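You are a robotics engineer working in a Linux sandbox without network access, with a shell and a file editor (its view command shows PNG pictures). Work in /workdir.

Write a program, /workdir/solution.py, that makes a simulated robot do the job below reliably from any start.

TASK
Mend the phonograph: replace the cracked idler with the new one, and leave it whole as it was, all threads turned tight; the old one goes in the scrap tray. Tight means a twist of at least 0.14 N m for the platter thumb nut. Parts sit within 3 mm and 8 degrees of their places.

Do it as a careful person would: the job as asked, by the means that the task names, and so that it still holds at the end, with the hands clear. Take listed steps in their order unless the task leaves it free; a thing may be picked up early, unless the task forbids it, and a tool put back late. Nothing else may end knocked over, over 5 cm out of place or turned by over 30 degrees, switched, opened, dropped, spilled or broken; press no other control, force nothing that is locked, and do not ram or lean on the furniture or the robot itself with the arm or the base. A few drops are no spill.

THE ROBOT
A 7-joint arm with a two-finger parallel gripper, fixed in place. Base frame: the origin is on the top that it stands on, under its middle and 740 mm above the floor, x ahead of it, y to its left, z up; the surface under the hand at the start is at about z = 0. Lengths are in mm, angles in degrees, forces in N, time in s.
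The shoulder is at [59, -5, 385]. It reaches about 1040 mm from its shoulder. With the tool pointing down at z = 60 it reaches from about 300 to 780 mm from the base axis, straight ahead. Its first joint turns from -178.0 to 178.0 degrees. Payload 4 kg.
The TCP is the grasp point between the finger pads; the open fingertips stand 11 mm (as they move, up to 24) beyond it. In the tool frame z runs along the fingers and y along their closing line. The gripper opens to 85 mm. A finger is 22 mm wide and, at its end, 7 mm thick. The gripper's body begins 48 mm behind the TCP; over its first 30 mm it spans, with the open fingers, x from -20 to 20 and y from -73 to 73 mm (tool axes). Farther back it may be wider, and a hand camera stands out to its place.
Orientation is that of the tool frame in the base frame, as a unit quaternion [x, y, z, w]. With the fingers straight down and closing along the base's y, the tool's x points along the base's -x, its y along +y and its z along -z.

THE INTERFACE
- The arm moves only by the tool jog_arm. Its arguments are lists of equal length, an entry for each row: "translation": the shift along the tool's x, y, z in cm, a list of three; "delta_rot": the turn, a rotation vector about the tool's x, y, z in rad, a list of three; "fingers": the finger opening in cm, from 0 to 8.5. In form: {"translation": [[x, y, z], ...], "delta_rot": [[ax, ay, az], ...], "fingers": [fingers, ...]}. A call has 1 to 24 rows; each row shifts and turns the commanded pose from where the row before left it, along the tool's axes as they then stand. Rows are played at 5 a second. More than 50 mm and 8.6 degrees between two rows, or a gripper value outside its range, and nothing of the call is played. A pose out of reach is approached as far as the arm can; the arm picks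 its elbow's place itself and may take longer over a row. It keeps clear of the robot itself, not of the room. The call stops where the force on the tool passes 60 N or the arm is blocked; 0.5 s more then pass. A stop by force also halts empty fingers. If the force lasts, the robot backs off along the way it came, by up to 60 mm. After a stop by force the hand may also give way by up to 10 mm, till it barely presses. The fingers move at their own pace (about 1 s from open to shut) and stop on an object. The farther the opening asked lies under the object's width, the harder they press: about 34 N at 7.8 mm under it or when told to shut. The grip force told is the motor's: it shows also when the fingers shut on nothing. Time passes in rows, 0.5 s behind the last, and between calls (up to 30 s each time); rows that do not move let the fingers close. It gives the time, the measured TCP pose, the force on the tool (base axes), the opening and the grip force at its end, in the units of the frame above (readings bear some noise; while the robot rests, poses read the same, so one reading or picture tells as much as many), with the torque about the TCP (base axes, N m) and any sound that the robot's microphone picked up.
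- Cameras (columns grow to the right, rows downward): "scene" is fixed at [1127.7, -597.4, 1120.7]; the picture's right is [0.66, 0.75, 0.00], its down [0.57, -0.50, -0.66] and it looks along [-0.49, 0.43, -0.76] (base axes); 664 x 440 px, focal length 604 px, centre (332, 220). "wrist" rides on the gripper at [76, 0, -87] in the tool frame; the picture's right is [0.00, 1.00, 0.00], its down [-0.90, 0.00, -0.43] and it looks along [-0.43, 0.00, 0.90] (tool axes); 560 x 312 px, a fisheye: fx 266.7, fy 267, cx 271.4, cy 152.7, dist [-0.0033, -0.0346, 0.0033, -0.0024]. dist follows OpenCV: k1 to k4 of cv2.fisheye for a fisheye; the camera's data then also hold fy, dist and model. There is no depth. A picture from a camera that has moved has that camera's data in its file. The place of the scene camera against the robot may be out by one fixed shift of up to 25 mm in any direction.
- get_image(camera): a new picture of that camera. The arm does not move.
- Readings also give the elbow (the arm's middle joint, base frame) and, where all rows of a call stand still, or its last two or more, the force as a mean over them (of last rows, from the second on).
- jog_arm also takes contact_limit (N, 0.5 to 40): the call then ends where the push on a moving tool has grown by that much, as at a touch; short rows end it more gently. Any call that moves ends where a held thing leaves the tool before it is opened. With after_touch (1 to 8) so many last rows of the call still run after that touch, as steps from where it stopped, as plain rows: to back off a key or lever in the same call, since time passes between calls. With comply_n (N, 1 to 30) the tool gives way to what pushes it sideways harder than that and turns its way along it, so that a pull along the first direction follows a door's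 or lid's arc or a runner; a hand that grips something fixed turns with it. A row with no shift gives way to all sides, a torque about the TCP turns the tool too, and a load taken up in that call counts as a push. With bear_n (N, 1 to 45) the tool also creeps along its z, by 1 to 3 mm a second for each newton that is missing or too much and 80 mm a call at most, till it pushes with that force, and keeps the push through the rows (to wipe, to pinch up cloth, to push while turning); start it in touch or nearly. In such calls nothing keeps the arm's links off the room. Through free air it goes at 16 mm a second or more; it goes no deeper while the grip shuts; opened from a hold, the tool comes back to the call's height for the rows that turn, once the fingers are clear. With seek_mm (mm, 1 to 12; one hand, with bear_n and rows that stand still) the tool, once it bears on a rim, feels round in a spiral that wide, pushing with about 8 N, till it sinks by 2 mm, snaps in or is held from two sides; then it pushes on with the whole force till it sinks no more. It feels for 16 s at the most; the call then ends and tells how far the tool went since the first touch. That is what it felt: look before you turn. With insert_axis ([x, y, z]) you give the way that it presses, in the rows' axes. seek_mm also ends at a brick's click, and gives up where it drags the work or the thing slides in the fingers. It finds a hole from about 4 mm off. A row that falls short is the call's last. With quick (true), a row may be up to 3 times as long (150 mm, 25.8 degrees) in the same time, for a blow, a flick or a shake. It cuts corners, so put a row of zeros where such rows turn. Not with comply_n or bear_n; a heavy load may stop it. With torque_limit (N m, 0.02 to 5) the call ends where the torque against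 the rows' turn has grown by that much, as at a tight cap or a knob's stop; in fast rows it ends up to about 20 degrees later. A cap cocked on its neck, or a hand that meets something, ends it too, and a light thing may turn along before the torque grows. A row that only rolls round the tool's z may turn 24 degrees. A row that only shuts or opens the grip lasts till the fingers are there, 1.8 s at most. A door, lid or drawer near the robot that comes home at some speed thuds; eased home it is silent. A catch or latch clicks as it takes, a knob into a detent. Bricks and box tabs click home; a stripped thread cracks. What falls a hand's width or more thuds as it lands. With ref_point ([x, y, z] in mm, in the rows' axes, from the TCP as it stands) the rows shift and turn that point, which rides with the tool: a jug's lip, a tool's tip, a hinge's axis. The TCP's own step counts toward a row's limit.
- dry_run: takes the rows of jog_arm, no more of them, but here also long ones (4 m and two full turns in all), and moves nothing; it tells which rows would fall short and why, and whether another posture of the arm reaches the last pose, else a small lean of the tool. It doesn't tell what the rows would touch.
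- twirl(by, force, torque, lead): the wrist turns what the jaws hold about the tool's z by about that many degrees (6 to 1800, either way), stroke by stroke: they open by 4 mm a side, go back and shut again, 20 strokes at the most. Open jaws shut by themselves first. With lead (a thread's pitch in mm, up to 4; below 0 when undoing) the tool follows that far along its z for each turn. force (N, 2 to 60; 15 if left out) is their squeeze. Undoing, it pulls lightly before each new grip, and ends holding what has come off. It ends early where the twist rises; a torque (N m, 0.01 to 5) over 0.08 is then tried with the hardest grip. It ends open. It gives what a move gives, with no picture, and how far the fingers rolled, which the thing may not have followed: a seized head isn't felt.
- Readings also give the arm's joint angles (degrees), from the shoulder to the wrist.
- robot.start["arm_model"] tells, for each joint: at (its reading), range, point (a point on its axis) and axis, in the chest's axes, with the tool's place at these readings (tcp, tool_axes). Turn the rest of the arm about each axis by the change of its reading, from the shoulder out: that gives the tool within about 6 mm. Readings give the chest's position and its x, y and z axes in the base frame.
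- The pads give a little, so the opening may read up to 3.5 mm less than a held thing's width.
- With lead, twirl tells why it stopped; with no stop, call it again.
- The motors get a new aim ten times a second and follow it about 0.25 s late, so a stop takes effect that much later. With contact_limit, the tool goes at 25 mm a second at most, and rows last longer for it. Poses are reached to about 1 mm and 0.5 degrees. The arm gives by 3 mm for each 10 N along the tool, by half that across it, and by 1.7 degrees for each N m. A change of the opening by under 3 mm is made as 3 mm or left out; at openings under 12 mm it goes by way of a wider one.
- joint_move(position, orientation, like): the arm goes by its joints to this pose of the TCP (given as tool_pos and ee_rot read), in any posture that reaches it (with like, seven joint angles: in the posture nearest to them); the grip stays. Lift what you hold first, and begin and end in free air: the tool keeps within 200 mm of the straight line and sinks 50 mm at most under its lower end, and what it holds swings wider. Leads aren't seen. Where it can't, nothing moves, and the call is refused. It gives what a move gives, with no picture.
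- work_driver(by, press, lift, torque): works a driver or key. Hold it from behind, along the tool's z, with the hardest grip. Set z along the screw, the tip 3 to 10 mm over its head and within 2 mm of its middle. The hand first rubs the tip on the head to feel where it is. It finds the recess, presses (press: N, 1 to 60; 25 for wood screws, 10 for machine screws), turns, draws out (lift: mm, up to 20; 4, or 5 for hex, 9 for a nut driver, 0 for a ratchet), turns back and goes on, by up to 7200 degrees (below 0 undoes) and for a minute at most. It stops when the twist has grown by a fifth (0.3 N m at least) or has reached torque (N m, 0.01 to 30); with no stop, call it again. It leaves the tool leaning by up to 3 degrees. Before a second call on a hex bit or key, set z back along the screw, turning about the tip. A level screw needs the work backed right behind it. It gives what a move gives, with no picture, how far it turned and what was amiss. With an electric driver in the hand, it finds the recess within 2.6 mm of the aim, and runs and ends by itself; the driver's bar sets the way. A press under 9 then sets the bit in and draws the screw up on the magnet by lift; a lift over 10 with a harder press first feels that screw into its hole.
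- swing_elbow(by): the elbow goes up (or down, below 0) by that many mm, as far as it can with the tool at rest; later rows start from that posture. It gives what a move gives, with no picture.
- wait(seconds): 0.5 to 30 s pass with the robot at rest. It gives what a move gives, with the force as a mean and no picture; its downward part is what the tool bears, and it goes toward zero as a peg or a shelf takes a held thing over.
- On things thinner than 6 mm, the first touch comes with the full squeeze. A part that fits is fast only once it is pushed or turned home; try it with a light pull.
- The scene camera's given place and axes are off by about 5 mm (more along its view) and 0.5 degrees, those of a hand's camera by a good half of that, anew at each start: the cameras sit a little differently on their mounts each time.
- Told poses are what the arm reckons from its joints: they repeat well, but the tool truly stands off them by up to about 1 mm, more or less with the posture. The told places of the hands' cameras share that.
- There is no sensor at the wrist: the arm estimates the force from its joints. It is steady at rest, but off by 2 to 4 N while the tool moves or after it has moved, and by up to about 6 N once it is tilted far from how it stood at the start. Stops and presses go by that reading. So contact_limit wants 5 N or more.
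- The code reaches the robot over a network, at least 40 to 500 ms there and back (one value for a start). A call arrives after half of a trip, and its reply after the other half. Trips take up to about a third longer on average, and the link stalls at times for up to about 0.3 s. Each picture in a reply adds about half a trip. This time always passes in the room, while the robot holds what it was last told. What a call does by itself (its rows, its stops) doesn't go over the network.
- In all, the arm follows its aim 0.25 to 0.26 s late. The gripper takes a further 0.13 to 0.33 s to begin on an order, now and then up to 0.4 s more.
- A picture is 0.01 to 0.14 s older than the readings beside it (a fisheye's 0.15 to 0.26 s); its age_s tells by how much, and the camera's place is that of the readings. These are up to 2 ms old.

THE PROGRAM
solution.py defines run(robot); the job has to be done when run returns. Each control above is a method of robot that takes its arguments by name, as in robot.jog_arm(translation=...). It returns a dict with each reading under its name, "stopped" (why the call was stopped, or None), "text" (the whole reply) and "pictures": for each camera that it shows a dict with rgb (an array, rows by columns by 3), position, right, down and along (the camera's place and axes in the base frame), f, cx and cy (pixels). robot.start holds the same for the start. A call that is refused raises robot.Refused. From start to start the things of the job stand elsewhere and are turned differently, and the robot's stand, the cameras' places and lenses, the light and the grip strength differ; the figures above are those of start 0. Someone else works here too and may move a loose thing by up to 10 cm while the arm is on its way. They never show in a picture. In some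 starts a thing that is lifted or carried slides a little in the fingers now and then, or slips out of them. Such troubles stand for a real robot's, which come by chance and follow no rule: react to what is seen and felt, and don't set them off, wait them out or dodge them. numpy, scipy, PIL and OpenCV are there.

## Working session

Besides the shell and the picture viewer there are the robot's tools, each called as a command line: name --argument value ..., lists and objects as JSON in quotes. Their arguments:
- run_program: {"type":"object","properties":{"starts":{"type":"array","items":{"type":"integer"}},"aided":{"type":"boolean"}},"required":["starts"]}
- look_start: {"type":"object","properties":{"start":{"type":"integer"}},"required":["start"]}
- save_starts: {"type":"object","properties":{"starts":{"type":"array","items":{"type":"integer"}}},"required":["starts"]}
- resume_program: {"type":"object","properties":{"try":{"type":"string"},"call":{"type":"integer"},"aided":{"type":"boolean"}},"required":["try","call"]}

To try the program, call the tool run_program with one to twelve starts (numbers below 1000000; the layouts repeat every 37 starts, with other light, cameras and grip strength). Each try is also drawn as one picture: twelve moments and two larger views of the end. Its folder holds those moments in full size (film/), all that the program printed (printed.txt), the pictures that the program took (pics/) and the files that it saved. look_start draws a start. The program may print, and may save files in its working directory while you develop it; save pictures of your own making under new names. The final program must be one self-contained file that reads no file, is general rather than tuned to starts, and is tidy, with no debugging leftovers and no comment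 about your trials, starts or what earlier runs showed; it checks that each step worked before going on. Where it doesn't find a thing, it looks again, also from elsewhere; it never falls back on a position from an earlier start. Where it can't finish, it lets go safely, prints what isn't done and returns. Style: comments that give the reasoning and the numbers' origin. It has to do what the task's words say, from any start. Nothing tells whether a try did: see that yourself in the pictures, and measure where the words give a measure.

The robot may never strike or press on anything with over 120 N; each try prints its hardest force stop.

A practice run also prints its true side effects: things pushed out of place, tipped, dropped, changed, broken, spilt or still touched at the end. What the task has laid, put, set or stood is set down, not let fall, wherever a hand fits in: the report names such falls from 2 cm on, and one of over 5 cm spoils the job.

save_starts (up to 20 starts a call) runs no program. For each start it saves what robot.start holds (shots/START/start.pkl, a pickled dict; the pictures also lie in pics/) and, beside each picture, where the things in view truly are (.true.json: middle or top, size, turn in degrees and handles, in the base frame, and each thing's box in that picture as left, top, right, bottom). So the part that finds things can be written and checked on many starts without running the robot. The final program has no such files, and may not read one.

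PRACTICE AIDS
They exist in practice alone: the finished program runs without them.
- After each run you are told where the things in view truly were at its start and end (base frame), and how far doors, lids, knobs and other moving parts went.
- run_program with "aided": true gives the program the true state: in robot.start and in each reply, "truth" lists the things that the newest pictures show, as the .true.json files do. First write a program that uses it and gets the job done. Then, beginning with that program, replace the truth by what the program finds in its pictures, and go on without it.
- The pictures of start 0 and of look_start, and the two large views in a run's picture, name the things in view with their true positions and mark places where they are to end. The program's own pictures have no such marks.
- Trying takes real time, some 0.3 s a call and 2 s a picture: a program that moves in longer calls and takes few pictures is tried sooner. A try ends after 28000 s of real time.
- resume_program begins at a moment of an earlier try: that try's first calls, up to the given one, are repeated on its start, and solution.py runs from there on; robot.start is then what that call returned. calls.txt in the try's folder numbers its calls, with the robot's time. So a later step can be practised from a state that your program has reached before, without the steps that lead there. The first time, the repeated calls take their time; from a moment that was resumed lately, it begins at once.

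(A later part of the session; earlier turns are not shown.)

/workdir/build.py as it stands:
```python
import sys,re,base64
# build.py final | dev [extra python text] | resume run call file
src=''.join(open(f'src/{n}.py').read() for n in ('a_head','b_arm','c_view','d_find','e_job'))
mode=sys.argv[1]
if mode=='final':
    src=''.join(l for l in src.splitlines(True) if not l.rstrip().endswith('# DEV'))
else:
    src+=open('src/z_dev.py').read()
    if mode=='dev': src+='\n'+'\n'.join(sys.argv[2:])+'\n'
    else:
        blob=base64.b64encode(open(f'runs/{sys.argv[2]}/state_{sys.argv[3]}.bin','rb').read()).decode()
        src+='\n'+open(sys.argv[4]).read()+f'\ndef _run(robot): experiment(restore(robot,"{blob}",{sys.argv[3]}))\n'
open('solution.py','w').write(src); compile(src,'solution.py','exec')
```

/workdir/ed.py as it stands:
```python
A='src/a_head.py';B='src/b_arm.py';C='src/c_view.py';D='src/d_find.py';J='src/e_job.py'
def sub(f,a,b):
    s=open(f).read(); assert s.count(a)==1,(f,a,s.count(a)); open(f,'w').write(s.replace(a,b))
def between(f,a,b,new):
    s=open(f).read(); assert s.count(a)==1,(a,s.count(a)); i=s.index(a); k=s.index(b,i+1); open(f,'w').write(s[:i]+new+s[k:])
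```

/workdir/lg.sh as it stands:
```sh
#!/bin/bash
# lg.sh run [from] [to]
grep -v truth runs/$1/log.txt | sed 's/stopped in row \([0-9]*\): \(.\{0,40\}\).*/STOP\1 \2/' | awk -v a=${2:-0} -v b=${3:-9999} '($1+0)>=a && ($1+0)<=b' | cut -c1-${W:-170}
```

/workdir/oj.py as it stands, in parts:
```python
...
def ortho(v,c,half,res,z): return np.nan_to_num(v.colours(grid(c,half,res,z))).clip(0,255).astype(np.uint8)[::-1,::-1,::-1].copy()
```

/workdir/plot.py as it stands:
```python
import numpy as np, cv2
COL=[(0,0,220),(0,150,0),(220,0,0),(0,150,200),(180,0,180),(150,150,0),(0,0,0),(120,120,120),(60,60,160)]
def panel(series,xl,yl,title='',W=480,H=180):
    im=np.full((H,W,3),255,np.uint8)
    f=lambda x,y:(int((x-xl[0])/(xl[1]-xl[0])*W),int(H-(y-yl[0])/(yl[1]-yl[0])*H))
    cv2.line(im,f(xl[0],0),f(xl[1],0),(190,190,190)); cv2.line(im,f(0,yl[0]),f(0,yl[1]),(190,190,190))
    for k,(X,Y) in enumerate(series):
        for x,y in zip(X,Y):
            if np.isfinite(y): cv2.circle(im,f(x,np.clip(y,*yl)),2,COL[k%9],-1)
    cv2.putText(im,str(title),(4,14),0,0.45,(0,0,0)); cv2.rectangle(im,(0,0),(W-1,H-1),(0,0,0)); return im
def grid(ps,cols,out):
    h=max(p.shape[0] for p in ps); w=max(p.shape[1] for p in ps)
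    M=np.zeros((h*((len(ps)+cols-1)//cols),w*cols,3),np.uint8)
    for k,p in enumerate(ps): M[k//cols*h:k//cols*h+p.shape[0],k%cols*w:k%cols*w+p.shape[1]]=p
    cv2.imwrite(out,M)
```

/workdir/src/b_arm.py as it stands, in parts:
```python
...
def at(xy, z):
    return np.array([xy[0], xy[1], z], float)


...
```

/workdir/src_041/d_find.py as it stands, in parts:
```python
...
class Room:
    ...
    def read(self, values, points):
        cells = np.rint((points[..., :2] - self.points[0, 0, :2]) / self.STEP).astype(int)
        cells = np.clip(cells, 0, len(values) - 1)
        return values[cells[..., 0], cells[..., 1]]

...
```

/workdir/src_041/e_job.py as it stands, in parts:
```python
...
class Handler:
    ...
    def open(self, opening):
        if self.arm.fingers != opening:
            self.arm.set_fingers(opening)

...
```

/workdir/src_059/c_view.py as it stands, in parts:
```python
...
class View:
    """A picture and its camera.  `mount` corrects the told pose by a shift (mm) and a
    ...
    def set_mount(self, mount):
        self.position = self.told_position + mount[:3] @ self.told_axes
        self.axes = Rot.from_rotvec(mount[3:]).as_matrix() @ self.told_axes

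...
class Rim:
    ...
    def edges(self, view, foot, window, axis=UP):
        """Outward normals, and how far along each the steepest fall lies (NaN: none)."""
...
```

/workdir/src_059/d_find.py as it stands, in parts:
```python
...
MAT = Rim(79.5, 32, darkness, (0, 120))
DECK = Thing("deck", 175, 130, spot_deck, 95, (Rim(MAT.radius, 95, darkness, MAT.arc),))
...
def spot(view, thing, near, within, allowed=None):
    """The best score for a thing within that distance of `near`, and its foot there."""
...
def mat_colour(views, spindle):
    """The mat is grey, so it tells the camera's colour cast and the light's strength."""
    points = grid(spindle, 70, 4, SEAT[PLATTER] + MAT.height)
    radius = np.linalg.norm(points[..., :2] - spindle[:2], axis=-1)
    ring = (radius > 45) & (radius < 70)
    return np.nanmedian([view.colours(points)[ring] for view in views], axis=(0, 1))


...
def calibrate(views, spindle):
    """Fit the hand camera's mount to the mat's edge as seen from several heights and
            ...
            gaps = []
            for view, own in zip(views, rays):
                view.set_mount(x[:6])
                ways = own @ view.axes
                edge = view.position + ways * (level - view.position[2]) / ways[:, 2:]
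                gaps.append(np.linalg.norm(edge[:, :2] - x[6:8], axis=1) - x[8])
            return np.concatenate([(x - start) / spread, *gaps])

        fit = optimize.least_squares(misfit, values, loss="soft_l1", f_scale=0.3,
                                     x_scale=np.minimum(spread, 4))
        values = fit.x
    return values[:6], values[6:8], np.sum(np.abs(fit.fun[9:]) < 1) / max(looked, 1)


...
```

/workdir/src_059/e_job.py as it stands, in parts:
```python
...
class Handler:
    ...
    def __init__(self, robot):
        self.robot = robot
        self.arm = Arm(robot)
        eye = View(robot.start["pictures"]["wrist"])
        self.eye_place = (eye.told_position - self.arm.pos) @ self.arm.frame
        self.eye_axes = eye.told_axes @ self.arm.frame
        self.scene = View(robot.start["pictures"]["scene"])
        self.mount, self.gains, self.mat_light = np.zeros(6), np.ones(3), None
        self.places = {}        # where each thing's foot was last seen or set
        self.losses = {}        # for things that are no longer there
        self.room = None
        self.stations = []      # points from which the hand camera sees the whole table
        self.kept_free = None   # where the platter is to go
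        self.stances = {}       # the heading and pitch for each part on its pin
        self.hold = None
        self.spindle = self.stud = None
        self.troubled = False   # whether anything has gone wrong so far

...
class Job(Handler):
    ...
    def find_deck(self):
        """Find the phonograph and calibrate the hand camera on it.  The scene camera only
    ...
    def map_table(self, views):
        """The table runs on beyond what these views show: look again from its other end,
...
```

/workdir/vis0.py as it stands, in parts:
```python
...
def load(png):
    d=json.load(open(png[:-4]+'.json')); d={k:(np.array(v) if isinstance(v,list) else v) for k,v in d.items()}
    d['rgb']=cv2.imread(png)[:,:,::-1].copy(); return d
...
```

View /workdir/m.png

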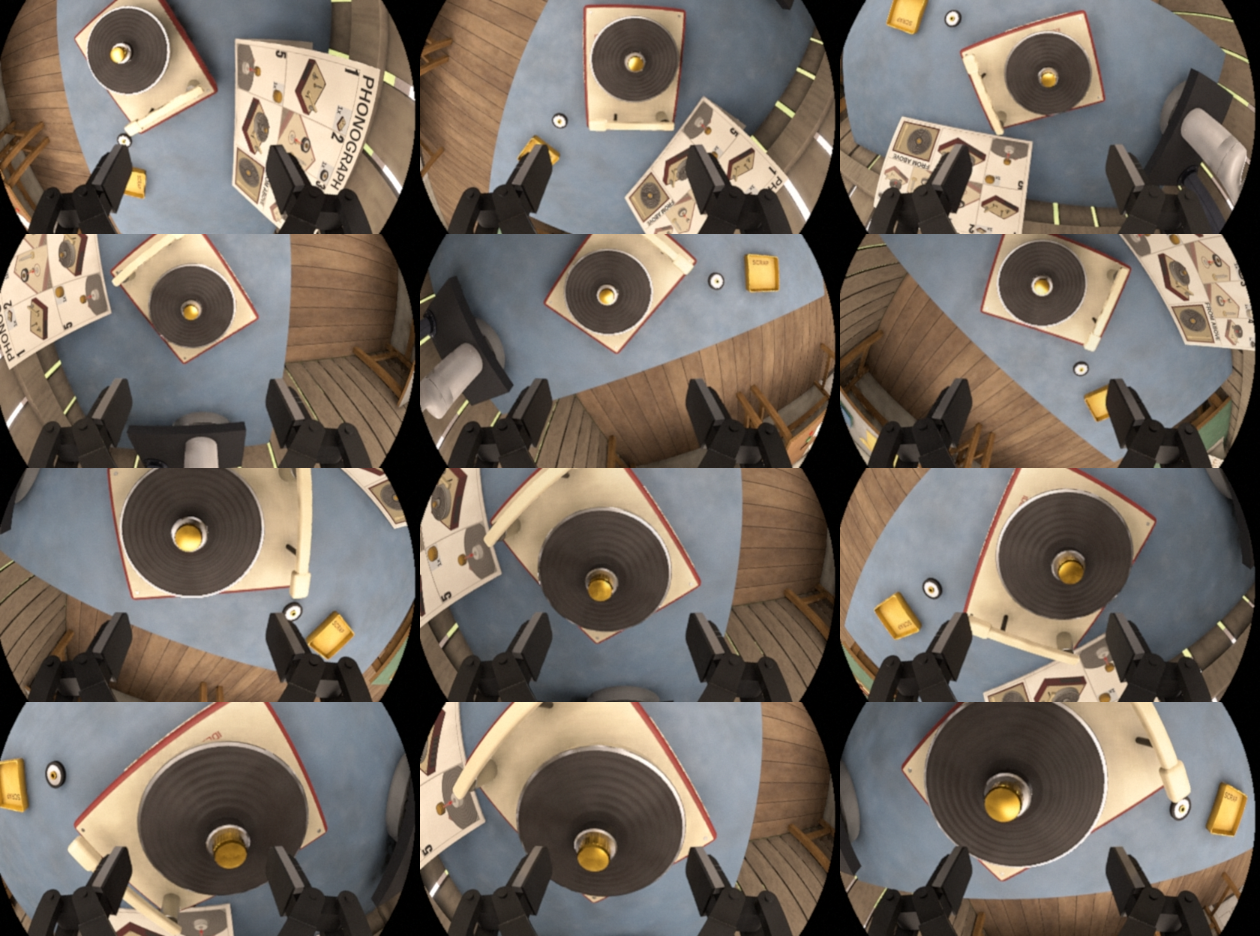

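```bash
cd /workdir && cat runs/059_start96/pics/005_wrist.json | cut -c1-600; echo; head -40 runs/059_start96/calls.txt | cut -c1-150; cat > pj.py <<'E'
exec(open('oj.py').read())
def pic(run,k,cam='wrist'):
    p=json.load(open(f'runs/{run}/pics/{k:03d}_{cam}.json')); p['rgb']=cv2.imread(f'runs/{run}/pics/{k:03d}_{cam}.png')[...,::-1].copy(); return p
def pics(run): return sorted(int(os.path.basename(f)[:3]) for f in glob.glob(f'runs/{run}/pics/*_wrist.png'))
EYE=np.array([76,0,-87.]); EAX=np.array([[0,1,0],[-0.9,0,-0.43],[-0.43,0,0.9]])
def pview(run,k,mount=np.zeros(6),gains=np.ones(3),width=85):
    e=View(pic(run,0)); v=View(pic(run,k),mount,gains)
    ax=EAX/np.linalg.norm(EAX,axis=1)[:,None]; fr=v.told_axes.T@ax
    v.hand=(v.told_position-fr@EYE,fr,width); return v
E
```

```text
{"position": [414.2, -72.4, 467.7], "right": [-0.525, 0.8511, -0.004], "down": [0.766, 0.4745, 0.4337], "along": [0.3711, 0.2246, -0.901], "f": 266.7, "cx": 271.4, "cy": 152.7, "fy": 267.0, "dist": [-0.0033, -0.0346, 0.0033, -0.0024], "model": "fisheye", "age_s": 0.192}

1 1.1 s jog_arm
2 14.0 s joint_move
3 16.7 s jog_arm
4 17.2 s get_image
5 20.7 s jog_arm
6 21.1 s get_image
7 24.6 s jog_arm
8 25.0 s get_image
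9 28.6 s jog_arm
10 29.0 s get_image
11 32.3 s jog_arm
12 32.7 s get_image
13 35.5 s jog_arm
14 35.9 s get_image
15 40.6 s jog_arm
16 41.0 s get_image
17 45.7 s jog_arm
18 46.1 s get_image
19 48.4 s jog_arm
20 48.8 s get_image
21 52.7 s jog_arm
22 53.1 s get_image
23 57.1 s jog_arm
24 57.6 s get_image
25 59.2 s jog_arm
26 61.2 s jog_arm
27 70.7 s joint_move
28 73.4 s jog_arm
29 73.8 s get_image
30 77.4 s jog_arm
31 77.8 s get_image
32 81.4 s jog_arm
33 81.8 s get_image
34 85.3 s jog_arm
35 85.7 s get_image
36 89.2 s jog_arm
37 89.7 s get_image
38 92.7 s jog_arm
39 93.1 s get_image
40 96.7 s jog_arm
```

```bash
cd /workdir && cat > c96.py <<'E'
exec(open('pj.py').read())
r='059_start96'; ks=pics(r)[1:]
views=[pview(r,k) for k in ks[:5]]
point=np.array([461,-14,0.])
print([spot(v,DECK,point,200) for v in views])
deck=max((spot(v,DECK,point,200) for v in views),key=by_score)[1]
mat=mat_colour(views,deck); gains=(mat.mean()-5)/(mat-5); print(mat,gains)
mount,deck,share=calibrate(views,deck); print(mount,deck,share)
close=[pview(r,k,mount,gains) for k in ks[5:11]]
mount,sp,share=calibrate(views+close,deck); print(mount,sp,share)
ims=[]
for v in views+close:
    v.set_mount(mount); n,o=MAT.edges(v,at(sp,63),2.5); n2,o2=MAT.edges(v,at(sp,63),8)
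    print(len(o),np.isfinite(o).sum(),np.round(np.nanpercentile(o2,[5,25,50,75,95]),1))
    im=ortho(v,sp,95,0.6,95)
    for a,b in zip(n2,o2):
        if np.isfinite(b): p=a[:2]*(79.5+b); cv2.circle(im,(int(round((95-p[1])/0.6)),int(round((95-p[0])/0.6))),1,(0,0,255),-1)
    ims.append(im)
ims.append(ims[0]*0)
cv2.imwrite('m.png',np.vstack([np.hstack(ims[i:i+4]) for i in (0,4,8)]))
v2=[pview(r,k,mount,gains) for k in ks[11:16]]
print([spot(v,DECK,point,200) for v in v2])
E
python c96.py
```

```text
[(np.float32(1.2363414), array([461.        , -17.33333333,   0.        ])), (np.float32(1.2775683), array([467.66666667, -14.        ,   0.        ])), (np.float32(1.2145033), array([467.66666667,  -7.33333333,   0.        ])), (np.float32(1.1662627), array([461.        ,  -7.33333333,   0.        ])), (np.float32(1.267884), array([454.33333333, -10.66666667,   0.        ]))]
[82.14389801 70.75861359 63.10163879] [0.86852473 1.01889897 1.15317545]
[ 5.62094865e+00  4.60512871e+00  7.79429118e+00 -9.29028631e-03
  1.61482921e-03  1.56350987e-03] [461.96272499 -14.04215102] 0.9466666666666667
[ 3.43712589e+00  9.90264816e-01  7.08216332e+00  3.68101516e-04
 -4.19753438e-04 -1.25139909e-02] [462.21854322 -14.0331473 ] 0.9424920127795527
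60 60 [-0.6 -0.4 -0.2  0.1  0.9]
60 60 [-0.1  0.   0.3  0.5  3.1]
60 60 [-0.7 -0.4 -0.1  0.1  1. ]
60 60 [-0.8 -0.5 -0.3 -0.1  0.1]
60 60 [-0.7 -0.5 -0.3 -0.1  0.1]
45 45 [-0.6 -0.4 -0.2 -0.1  0.1]
60 60 [-0.4 -0.3 -0.1 -0.   2.5]
60 60 [-0.1  0.   0.1  0.3  2.3]
58 58 [-0.   0.1  0.1  1.3  2.9]
57 57 [-0.7 -0.4 -0.1 -0.   0.3]
46 46 [-1.  -0.8 -0.4 -0.1  0. ]
[(np.float32(1.1453124), array([464.33333333, -14.        ,   0.        ])), (np.float32(1.1406746), array([464.33333333, -10.66666667,   0.        ])), (np.float32(0.95797557), array([464.33333333, -10.66666667,   0.        ])), (np.float32(0.8755862), array([464.33333333, -14.        ,   0.        ])), (np.float32(1.07386), array([464.33333333, -10.66666667,   0.        ]))]
```

View /workdir/m.png

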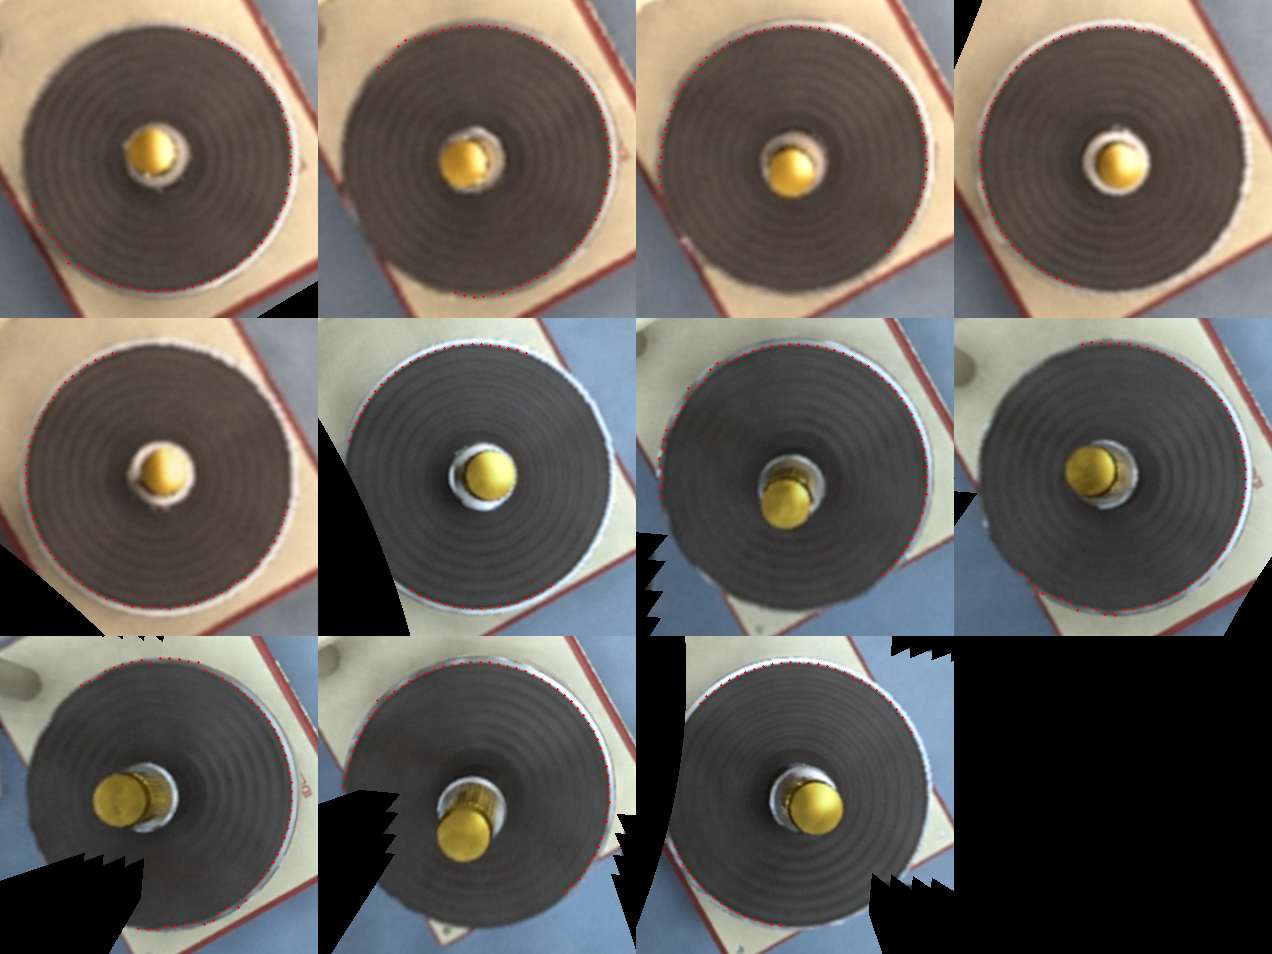

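```bash
cd /workdir && cat > c96.py <<'E'
exec(open('pj.py').read())
r='059_start96'; ks=pics(r)[1:]
for k in ks[:24]: print(k,np.round(pview(r,k).hand[0]),end=' ')
sc=View(pic(r,0,'scene')); hint=spot(sc,DECK,at([59,-5],0),1000); print(hint)
views=[pview(r,k) for k in ks[:5]]
point=at(np.mean([v.hand[0] for v in views],0),0); print(point)
for pt in (point,hint[1]):
  views=[pview(r,k) for k in ks[:5]]
  hits=[spot(v,DECK,pt,200) for v in views]; print(hits)
  deck=max(hits,key=by_score)[1]
  mat=mat_colour(views,deck); gains=(mat.mean()-5)/(mat-5); print(mat,gains)
  mount,deck,share=calibrate(views,deck); print(np.round(mount,3),deck,share)
  close=[pview(r,k,mount,gains) for k in ks[5:11]]
  mount,sp,share=calibrate(views+close,deck); print(np.round(mount,3),sp,share)
E
python c96.py
```

```text
5 [479. -33. 381.] 8 [480. -33. 381.] 10 [480. -32. 380.] 13 [480. -32. 380.] 15 [479. -32. 381.] 18 [485. -37. 231.] 21 [485. -38. 231.] 24 [484. -38. 231.] 26 [484. -38. 170.] 29 [485. -38. 170.] 31 [485. -38. 170.] 38 [480. -32. 380.] 41 [480. -32. 380.] 43 [480. -32. 380.] 46 [480. -32. 380.] 48 [480. -32. 380.] 51 [479. -32. 430.] 53 [480. -32. 430.] 56 [481. -32. 430.] 58 [480. -32. 430.] 61 [480. -32. 430.] 63 [480. -32. 480.] 66 [480. -32. 480.] 68 [480. -32. 480.] (np.float32(0.98590213), array([479., -29.,   0.]))
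[479.68692599 -32.47874826   0.        ]
[(np.float32(1.235895), array([459.68692599, -15.81208159,   0.        ])), (np.float32(1.2683051), array([466.35359266, -12.47874826,   0.        ])), (np.float32(1.2225165), array([466.35359266,  -5.81208159,   0.        ])), (np.float32(1.1672114), array([459.68692599,  -5.81208159,   0.        ])), (np.float32(1.2688199), array([456.35359266, -12.47874826,   0.        ]))]
[81.84432602 70.53106689 62.99424362] [0.86915824 1.01920939 1.15166394]
[-3.14000e-01 -1.63062e+02  3.33746e+02 -0.00000e+00  0.00000e+00
 -0.00000e+00] [480.56342301 -32.19729149] 0.18831168831168832
[ 5.63000e+00 -4.61500e+01  1.36886e+02 -2.00000e-03 -2.00000e-03
 -1.00000e-03] [501.68793739 -42.36835314] 0.03816793893129771
[(np.float32(1.2359152), array([462.33333333, -15.66666667,   0.        ])), (np.float32(1.2713863), array([469.        , -15.66666667,   0.        ])), (np.float32(1.2232413), array([465.66666667,  -5.66666667,   0.        ])), (np.float32(1.1655427), array([459.        ,  -5.66666667,   0.        ])), (np.float32(1.2684087), array([455.66666667, -12.33333333,   0.        ]))]
[82.27001572 71.08447266 63.46553612] [0.87062674 1.01799014 1.15064953]
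[ 5.606e+00  7.330e+00  8.669e+00 -1.700e-02  2.000e-03  1.000e-03] [461.94215766 -14.04146347] 0.96
[ 3.428  0.991  7.079  0.    -0.    -0.012] [462.21474613 -14.03574902] 0.9424920127795527
```

```bash
cd /workdir && python - <<'E'
from ed import *
sub(D,'''        fit = optimize.least_squares(misfit, values, loss="soft_l1", f_scale=0.3,
                                     x_scale=np.minimum(spread, 4))
''','''        # Unbounded, a camera let down onto the mat would fit any edge.
        fit = optimize.least_squares(misfit, values, bounds=(start - 4 * spread, start + 4 * spread),
                                     loss="soft_l1", f_scale=0.3, x_scale=np.minimum(spread, 4))
''')
sub(J,'''        self.room = None
        self.map_table(self.find_deck())''','''        self.room, self.mount = None, np.zeros(6)
        self.map_table(self.find_deck())''')
E
cat > cst.py <<'E'
exec(open('pj.py').read())
from multiprocessing import Pool
def one(d):
    r=d[5:]; ks=pics(r)[1:]
    views=[pview(r,k) for k in ks[:5]]
    point=at(np.mean([v.hand[0] for v in views],0),0)
    sc,deck0=max([spot(v,DECK,point,200) for v in views],key=by_score)
    if sc<0.62: return r,None
    rng=np.random.default_rng(1); res=[]
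    for t in range(8):
        deck=deck0+(t>0)*at(rng.uniform(-5,5,2),0)
        mount,dk,share=calibrate(views,deck); res.append(np.r_[dk,share,np.abs(mount[:3]).max()])
    res=np.array(res)
    return r,np.r_[np.linalg.norm(res[0,:2]-deck0[:2]),np.ptp(res[:,:2],axis=0).max(),res[:,2].min(),res[:,3].max()]
with Pool(6) as p: out=p.map(one,sorted(sum((glob.glob(f'runs/{b}_start*') for b in ('029','041','042','048','059')),[])))
A=np.array([o for r,o in out if o is not None]); print(len(A),'first guess off, spread, share, mount'); print(np.round(np.percentile(A,[0,10,50,90,100],axis=0),2))
print([(r,o) for r,o in out if o is None or o[1]>1 or o[2]<0.8])
E
OMP_NUM_THREADS=1 python cst.py
python - <<'E'
import cv2,glob,numpy as np,os
f=sorted(glob.glob('/workdir/runs/059_start97/pics/*wrist.png')); f=[x for x in f if int(os.path.basename(x)[:3])>=255][:12]
ims=[cv2.putText(cv2.resize(cv2.imread(x),(420,234)),os.path.basename(x)[:3],(5,20),0,0.7,(0,255,255),2) for x in f]
cv2.imwrite('/workdir/m.png',np.vstack([np.hstack(ims[i:i+3]) for i in range(0,12,3)]))
E
```

```text
57 first guess off, spread, share, mount
[[2.500e-01 0.000e+00 9.500e-01 3.100e-01]
 [1.970e+00 0.000e+00 9.600e-01 1.260e+00]
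 [4.510e+00 1.000e-02 9.900e-01 4.270e+00]
 [7.180e+00 4.000e-02 1.000e+00 8.000e+00]
 [1.061e+01 8.000e-02 1.000e+00 1.041e+01]]
[('048_start85', None)]
```

View /workdir/m.png

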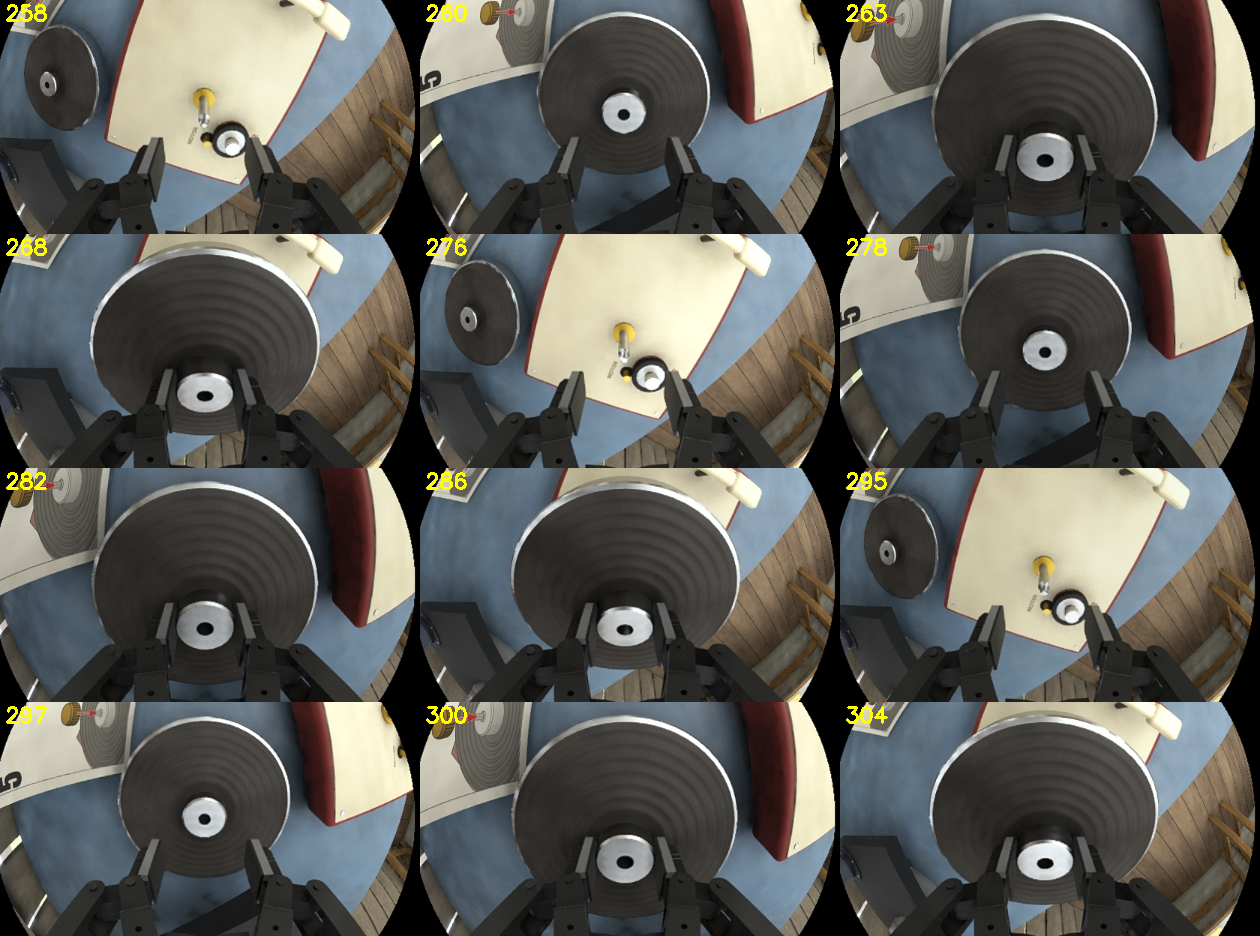

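```bash
cd /workdir && python - <<'E'
from ed import *
sub(D,'''        fit = optimize.least_squares(misfit, values, bounds=(start - 4 * spread, start + 4 * spread),
                                     loss="soft_l1", f_scale=0.3, x_scale=np.minimum(spread, 4))
''','''        fit = optimize.least_squares(misfit, values, bounds=start + np.outer([-4, 4], spread),
                                     loss="soft_l1", f_scale=0.3, x_scale=np.minimum(spread, 4))
''')
E
python build.py dev && OMP_NUM_THREADS=1 python c96.py | tail -4
```

```text
[(np.float32(1.2359152), array([462.33333333, -15.66666667,   0.        ])), (np.float32(1.2713863), array([469.        , -15.66666667,   0.        ])), (np.float32(1.2232413), array([465.66666667,  -5.66666667,   0.        ])), (np.float32(1.1655427), array([459.        ,  -5.66666667,   0.        ])), (np.float32(1.2684087), array([455.66666667, -12.33333333,   0.        ]))]
[82.27001572 71.08447266 63.46553612] [0.87062674 1.01799014 1.15064953]
[ 5.640e+00  7.560e+00  8.734e+00 -1.800e-02  2.000e-03  1.000e-03] [461.94592062 -14.04474261] 0.96
[ 3.432  0.989  7.074  0.    -0.    -0.012] [462.21559792 -14.03538314] 0.9408945686900958
```

run_program --starts '[97,96,92,88]' --aided true

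```text
start 97: the program ran to its end; ended at 622 s after 305 calls; force stops 0; side effects: none; picture: runs/060_start97/film.png
truly, at the start (base frame, mm): phonograph deck middle [363.0, 285.0, 61.0], turned 64.0 degrees; new idler middle [439.0, 541.0, 6.0], turned 44.0 degrees; phonograph platter middle [350.0, 258.0, 87.0], turned 64.0 degrees; platter thumb nut middle [350.0, 258.0, 120.0], turned 64.0 degrees; scrap tray top [600.0, 539.0, 4.0], turned 59.0 degrees; phonograph leaflet middle [197.0, 574.0, 133.0], turned 39.0 degrees
truly, at the end (base frame, mm): phonograph deck middle [363.0, 285.0, 61.0], turned 64.0 degrees; phonograph platter middle [350.0, 258.0, 87.0], turned 74.0 degrees; platter thumb nut middle [350.0, 258.0, 120.0], turned 140.0 degrees; cracked idler middle [602.0, 539.0, 10.0], turned 146.0 degrees; scrap tray top [600.0, 539.0, 4.0], turned 59.0 degrees; phonograph leaflet middle [196.0, 577.0, 133.0], turned 38.0 degrees; scrap tray middle [600.0, 539.0, 11.0], turned 59.0 degrees
The phonograph is mended.

start 96: the program ran to its end; ended at 771 s after 355 calls; force stops 0; side effects: none; picture: runs/060_start96/film.png
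truly, at the start (base frame, mm): phonograph deck middle [487.0, 1.0, 61.0], turned 30.0 degrees; new idler middle [708.0, -87.0, 6.0], turned -33.0 degrees; phonograph platter middle [461.0, -14.0, 87.0], turned 30.0 degrees; platter thumb nut middle [461.0, -14.0, 120.0], turned 30.0 degrees; scrap tray top [860.0, -101.0, 4.0], turned -12.0 degrees; phonograph leaflet middle [654.0, 304.0, 133.0], turned 3.0 degrees
truly, at the end (base frame, mm): phonograph deck middle [486.0, 2.0, 61.0], turned 30.0 degrees; phonograph platter middle [460.0, -14.0, 87.0], turned 31.0 degrees; platter thumb nut middle [460.0, -13.0, 120.0], turned 28.0 degrees; cracked idler middle [859.0, -99.0, 10.0], turned 107.0 degrees; scrap tray top [860.0, -101.0, 4.0], turned -12.0 degrees; phonograph leaflet middle [654.0, 304.0, 133.0], turned 3.0 degrees
Trouble: the cap does not come free
Trouble: the fingers missed the cap
The phonograph is mended.

start 92: the program ran to its end; ended at 731 s after 388 calls; force stops 0; side effects: none; picture: runs/060_start92/film.png
truly, at the start (base frame, mm): phonograph deck middle [278.0, -282.0, 61.0], turned -80.0 degrees; new idler middle [386.0, -540.0, 6.0], turned 76.0 degrees; phonograph platter middle [272.0, -253.0, 87.0], turned -80.0 degrees; platter thumb nut middle [272.0, -253.0, 120.0], turned -80.0 degrees; scrap tray top [527.0, -574.0, 4.0], turned -152.0 degrees
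truly, at the end (base frame, mm): phonograph deck middle [276.0, -282.0, 61.0], turned -80.0 degrees; phonograph platter middle [271.0, -253.0, 87.0], turned -90.0 degrees; platter thumb nut middle [271.0, -252.0, 120.0], turned -19.0 degrees; cracked idler middle [526.0, -573.0, 10.0], turned 110.0 degrees; scrap tray top [527.0, -574.0, 4.0], turned -152.0 degrees; phonograph leaflet middle [609.0, -215.0, 133.0], turned -44.0 degrees
Trouble: a move fell short: stopped in row 24: the held thing left the tool; the commanded pose is now the measured one
Trouble: the new idler slipped out of the fingers
Trouble: a move fell short: stopped in row 5: the held thing left the tool; the commanded pose is now the measured one
Trouble: the platter slipped out of the fingers
The phonograph is mended.

start 88: the program ran to its end; ended at 746 s after 411 calls; force stops 0; side effects: none; picture: runs/060_start88/film.png
truly, at the start (base frame, mm): phonograph deck middle [314.0, 355.0, 61.0], turned 45.0 degrees; new idler middle [538.0, 393.0, 6.0], turned 73.0 degrees; phonograph platter middle [293.0, 334.0, 87.0], turned 45.0 degrees; platter thumb nut middle [293.0, 334.0, 120.0], turned 45.0 degrees; scrap tray top [528.0, 600.0, 4.0], turned 66.0 degrees; phonograph leaflet middle [91.0, 518.0, 133.0], turned 41.0 degrees
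truly, at the end (base frame, mm): phonograph deck middle [313.0, 355.0, 61.0], turned 45.0 degrees; phonograph platter middle [292.0, 333.0, 87.0], turned 4.0 degrees; platter thumb nut middle [292.0, 334.0, 120.0], turned 111.0 degrees; cracked idler middle [529.0, 603.0, 10.0], turned 145.0 degrees; scrap tray top [529.0, 601.0, 4.0], turned 66.0 degrees; phonograph leaflet middle [91.0, 518.0, 133.0], turned 41.0 degrees; scrap tray middle [529.0, 601.0, 11.0], turned 66.0 degrees
Trouble: the platter slipped out of the fingers
Trouble: the cracked idler slipped out of the fingers
Trouble: the fingers missed the new idler
The phonograph is mended.
```

```bash
cd /workdir && W=200 ./lg.sh 060_start97 95 125; W=200 ./lg.sh 060_start97 228 262; awk '($1>=100 && $1<=114) || ($1>=238 && $1<=252)' runs/060_start97/trace.txt | sed 's/ m=.*w=/ w=/; s/ e=\[[^]]*\]//' | cut -c1-190; grep -h "truth" runs/060_start97/log.txt | grep -o "^ *[0-9]*\|(\['phonograph', 'platter'\][^)]*)" | paste - - | tail -12
```

```text
 95 stroke [350.9, 258.1, 142.9] [-0.3, -3.5, -1.3] -0.14 27.5 34.8 221.2
 97 lift 10 True [350.1, 258.7, 164.6] 10.0 [-0.1, -2.4, -0.6] -1.8 27.5
100 lower thumb nut [474.88, 460.75, -0.1] [-0.2, 0.5, 0.4] 27.5 STOP12 the force on the tool changed by as much
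104 measure thumb nut [474.16, 460.11, 0.0] 0.81 last [474.88, 460.75, 0.0] tcp [475.1, 460.8, 81.3] [38.9, 63.9, -19.9, 65.3, 22.1, 54.3, -13.2]
104 == take off the platter t= 239.4
107 measure deck [350.36, 257.81, 0.0] 1.0 last [350.46, 257.97, 0.0] tcp [349.7, 257.9, 175.5] [18.1, 35.6, -33.3, 114.9, 31.0, 38.6, 15.1]
109 grip platter [349.9, 258.3, 120.0] 38.0 [0.0, 0.2, -0.3] 34.0
111 lift 68.0 True [350.2, 258.3, 189.1] 69.1 [-0.1, -0.2, -5.6] -0.3 38.0
114 lower platter [129.34, 295.57, 0.2] [0.4, -0.7, -2.0] 37.2 STOP13 the force on the tool changed by as much
118 measure platter [131.2, 298.0, 0.0] 0.95 last [129.34, 295.57, 0.0] tcp [129.5, 295.2, 111.9] [70.7, 35.4, -7.4, 133.4, 19.7, 12.1, -49.4]
118 == find the cracked idler t= 269.3
123 best cracked idler 0.88 [374.36, 205.31, 63.0]
123 stud [376.54, 206.36] (np.float64(306.97037447924777), 0)
123 == take off the cap t= 279.2
228 lower thumb nut [350.24, 257.68, 117.7] [-1.5, 1.6, 0.9] 27.5 STOP6 the force on the tool changed by as much
233 == tighten the thumb nut t= 488.2
237 stroke [349.8, 259.2, 141.1] [0.2, 5.3, 0.7] -0.19 27.9 34.5 499.4
242 stroke [349.6, 258.2, 140.4] [-1.9, 2.2, -0.7] -0.07 27.5 35.3 512.7
247 stroke [349.8, 258.9, 139.5] [-3.0, 2.6, 1.0] 0.01 27.9 35.1 525.5
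252 stroke [349.7, 258.5, 138.5] [-3.4, 1.6, 0.1] -0.11 27.5 35.3 538.4
257 stroke [349.6, 258.3, 138.1] [-4.5, 1.9, 0.2] 0.07 27.9 34.8 551.3
262 stroke [349.7, 258.4, 136.4] [-2.0, 0.0, -0.7] 0.03 27.5 34.9 564.2
100 jog_arm t=235.0 p=[474.9, 460.7, 25.9] j=[39.3, 69.1, -18.9, 64.9, 23.4, 49.5, -13.9] f=[-0.2, 0.5, 0.4] w=27.5 g=34.8 stopped in row 12: the force on the tool changed by as much as was 
101 jog_arm t=236.7 p=[474.9, 460.7, 25.8] j=[39.3, 69.1, -18.9, 64.8, 23.4, 49.5, -13.9] f=[0.3, 0.6, 0.3] w=43.7 g=0.0 
102 jog_arm t=237.9 p=[474.6, 459.6, 80.4] j=[38.8, 63.8, -19.9, 65.7, 22.1, 54.0, -13.3] f=[-0.2, -0.5, -1.8] w=43.7 g=0.0 
103 jog_arm t=239.4 p=[475.1, 460.8, 81.3] j=[38.9, 63.9, -19.9, 65.3, 22.1, 54.3, -13.2] f=[0.5, -0.1, -1.6] w=43.7 g=0.0 
105 jog_arm t=241.3 p=[475.1, 460.8, 81.4] j=[38.9, 63.9, -19.9, 65.3, 22.1, 54.3, -13.2] f=[0.5, -0.2, -1.5] w=53.5 g=0.2 
106 jog_arm t=244.8 p=[349.7, 257.9, 175.5] j=[18.1, 35.6, -33.3, 114.9, 31.0, 38.6, 15.1] f=[-0.6, 0.5, -0.1] w=53.5 g=0.1 
108 jog_arm t=248.4 p=[349.4, 258.4, 120.0] j=[23.1, 41.7, -26.5, 116.9, 36.9, 29.8, 9.9] f=[-0.1, -0.2, 0.1] w=53.5 g=0.2 
109 jog_arm t=250.7 p=[349.9, 258.3, 120.0] j=[23.2, 41.7, -26.3, 117.0, 37.0, 29.7, 9.8] f=[0.0, 0.2, -0.3] w=38.0 g=34.0 
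111 jog_arm t=254.7 p=[350.2, 258.3, 189.1] j=[17.4, 34.0, -34.3, 114.1, 29.2, 40.6, 16.6] f=[-0.1, -0.2, -5.6] w=38.0 g=33.7 
112 jog_arm t=260.5 p=[130.0, 295.6, 83.2] j=[73.6, 40.5, -3.6, 133.8, 21.4, 6.2, -50.7] f=[0.7, -0.3, -4.4] w=37.2 g=33.0 
113 jog_arm t=261.4 p=[130.1, 295.8, 83.4] j=[73.6, 40.5, -3.7, 133.8, 21.4, 6.2, -50.7] f=[0.7, -0.3, -4.5] w=37.2 g=32.8 
114 jog_arm t=264.9 p=[129.3, 295.9, 57.2] j=[76.6, 45.3, -0.2, 133.7, 21.1, 1.2, -51.0] f=[0.4, -0.7, -2.0] w=37.2 g=32.7 stopped in row 13: the force on the tool changed by as much as was 
238 jog_arm t=501.4 p=[349.7, 259.2, 141.0] j=[77.8, 45.9, 54.5, 118.5, -54.9, 45.8, -87.3] f=[-0.2, 0.0, 0.3] w=38.0 g=0.0 
239 jog_arm t=505.7 p=[351.1, 257.1, 142.5] j=[7.7, 47.6, -51.0, 115.7, 54.8, 44.8, 89.5] f=[-0.5, 0.5, 0.5] w=38.0 g=0.1 
240 jog_arm t=506.7 p=[349.9, 256.9, 141.2] j=[8.1, 47.6, -50.6, 115.9, 54.9, 44.5, 88.9] f=[-0.3, 0.3, 0.2] w=38.0 g=0.1 
241 jog_arm t=508.5 p=[349.8, 257.7, 141.3] j=[8.1, 47.6, -50.7, 115.9, 54.9, 44.4, 88.9] f=[-0.1, 3.0, 0.3] w=27.5 g=34.5 
242 jog_arm t=512.7 p=[349.6, 258.2, 140.4] j=[76.8, 45.1, 52.8, 118.7, -54.2, 44.6, -87.4] f=[-1.9, 2.2, -0.7] w=27.5 g=35.3 
243 jog_arm t=514.3 p=[350.5, 257.5, 141.4] j=[77.0, 45.3, 53.3, 118.3, -53.4, 45.1, -88.3] f=[-1.0, 0.0, -0.8] w=37.6 g=0.1 
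244 jog_arm t=518.5 p=[349.9, 257.2, 140.9] j=[9.5, 46.3, -48.0, 116.0, 52.8, 42.7, 91.0] f=[-0.1, -0.3, -0.6] w=37.6 g=0.1 
245 jog_arm t=519.5 p=[350.3, 257.7, 140.3] j=[9.8, 46.4, -47.8, 115.8, 52.6, 42.8, 90.8] f=[0.7, -0.4, -0.9] w=37.6 g=0.0 
246 jog_arm t=521.2 p=[350.2, 257.6, 140.3] j=[9.8, 46.4, -47.8, 115.8, 52.6, 42.8, 90.8] f=[0.6, -0.3, -0.6] w=27.9 g=34.5 
247 jog_arm t=525.5 p=[349.8, 258.9, 139.5] j=[76.1, 44.7, 51.5, 118.6, -53.3, 43.7, -88.6] f=[-3.0, 2.6, 1.0] w=27.9 g=35.1 
248 jog_arm t=527.0 p=[350.5, 256.8, 140.0] j=[76.2, 44.8, 51.7, 118.4, -52.8, 43.8, -88.8] f=[0.5, 1.0, 0.3] w=37.6 g=0.1 
249 jog_arm t=531.4 p=[350.6, 256.8, 140.5] j=[7.9, 47.8, -50.7, 115.9, 55.1, 44.4, 89.2] f=[-1.4, -1.6, -0.8] w=37.6 g=0.2 
250 jog_arm t=532.4 p=[349.9, 257.1, 139.3] j=[8.2, 47.8, -50.4, 115.9, 55.1, 44.2, 88.9] f=[-1.5, -1.0, -0.9] w=37.6 g=0.0 
251 jog_arm t=534.1 p=[349.9, 257.3, 139.4] j=[8.2, 47.8, -50.4, 115.9, 55.1, 44.2, 88.9] f=[-1.5, -0.8, -0.4] w=27.5 g=34.4 
252 jog_arm t=538.4 p=[349.7, 258.5, 138.5] j=[76.7, 45.4, 52.8, 118.8, -54.9, 44.4, -87.4] f=[-3.4, 1.6, 0.1] w=27.5 g=35.3 
170	(['phonograph', 'platter'], [131.0, 298.0, 24.0], 0)
173	(['phonograph', 'platter'], [131.0, 298.0, 24.0], 0)
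176	(['phonograph', 'platter'], [131.0, 298.0, 24.0], 0)
200	(['phonograph', 'platter'], [131.0, 298.0, 24.0], 0)
203	(['phonograph', 'platter'], [131.0, 298.0, 24.0], 0)
206	(['phonograph', 'platter'], [131.0, 298.0, 24.0], 0)
209	(['phonograph', 'platter'], [350.0, 258.0, 156.0], 0)
217	(['phonograph', 'platter'], [350.0, 258.0, 87.0], 0)
219	(['phonograph', 'platter'], [350.0, 258.0, 87.0], 0)
222	(['phonograph', 'platter'], [350.0, 258.0, 87.0], 0)
226	(['phonograph', 'platter'], [350.0, 258.0, 87.0], 0)
305	(['phonograph', 'platter'], [350.0, 258.0, 87.0], 0)
```

```bash
cd /workdir && grep -B14 -A12 "does not come free" runs/060_start96/log.txt | grep -v truth | cut -c1-200
```

```text
117 measure platter [294.35, 246.23, 0.0] 1.0 last [294.75, 245.91, 0.0] tcp [294.4, 245.3, 111.5] [31.6, 38.8, -19.8, 126.5, 37.7, 20.4, -36.8]
117 == find the cracked idler t= 289.7
122 best cracked idler 0.88 [455.61, -71.01, 63.0]
122 stud [457.07, -71.43] (np.float64(275.47566432094436), 0)
122 == take off the cap t= 300.7
125 measure cracked idler [456.75, -71.67, 63.0] 0.83 last [457.07, -71.43, 63.0] tcp [457.2, -72.1, 156.0] [-10.9, 34.3, -0.5, 113.8, 0.4, 31.8, -74.4]
127 grip cap [456.1, -71.5, 100.9] 16.0 [-1.7, -2.1, 0.6] 32.1
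129 HEARD jog_arm heard: pop
129 lift 20 True [460.2, -72.5, 130.0] 29.1 [-1.3, -1.8, 5.1] 0 16.0
130 lift 10 True [456.6, -71.6, 131.5] 1.5 [-0.2, -2.0, -2.1] 0 16.0
133 TROUBLE the cap does not come free
133 == trouble t= 318.8
139 measure cracked idler [455.83, -71.13, 63.0] 0.91 last [456.75, -71.67, 63.0] tcp [456.5, -71.7, 156.0] [-10.8, 34.2, -0.4, 113.9, 0.3, 31.7, -74.3]
141 grip cap [454.7, -70.6, 101.3] 4.5 [-2.3, -1.5, 0.8] 29.2
141 TROUBLE the fingers missed the cap
141 == trouble t= 331.5
```

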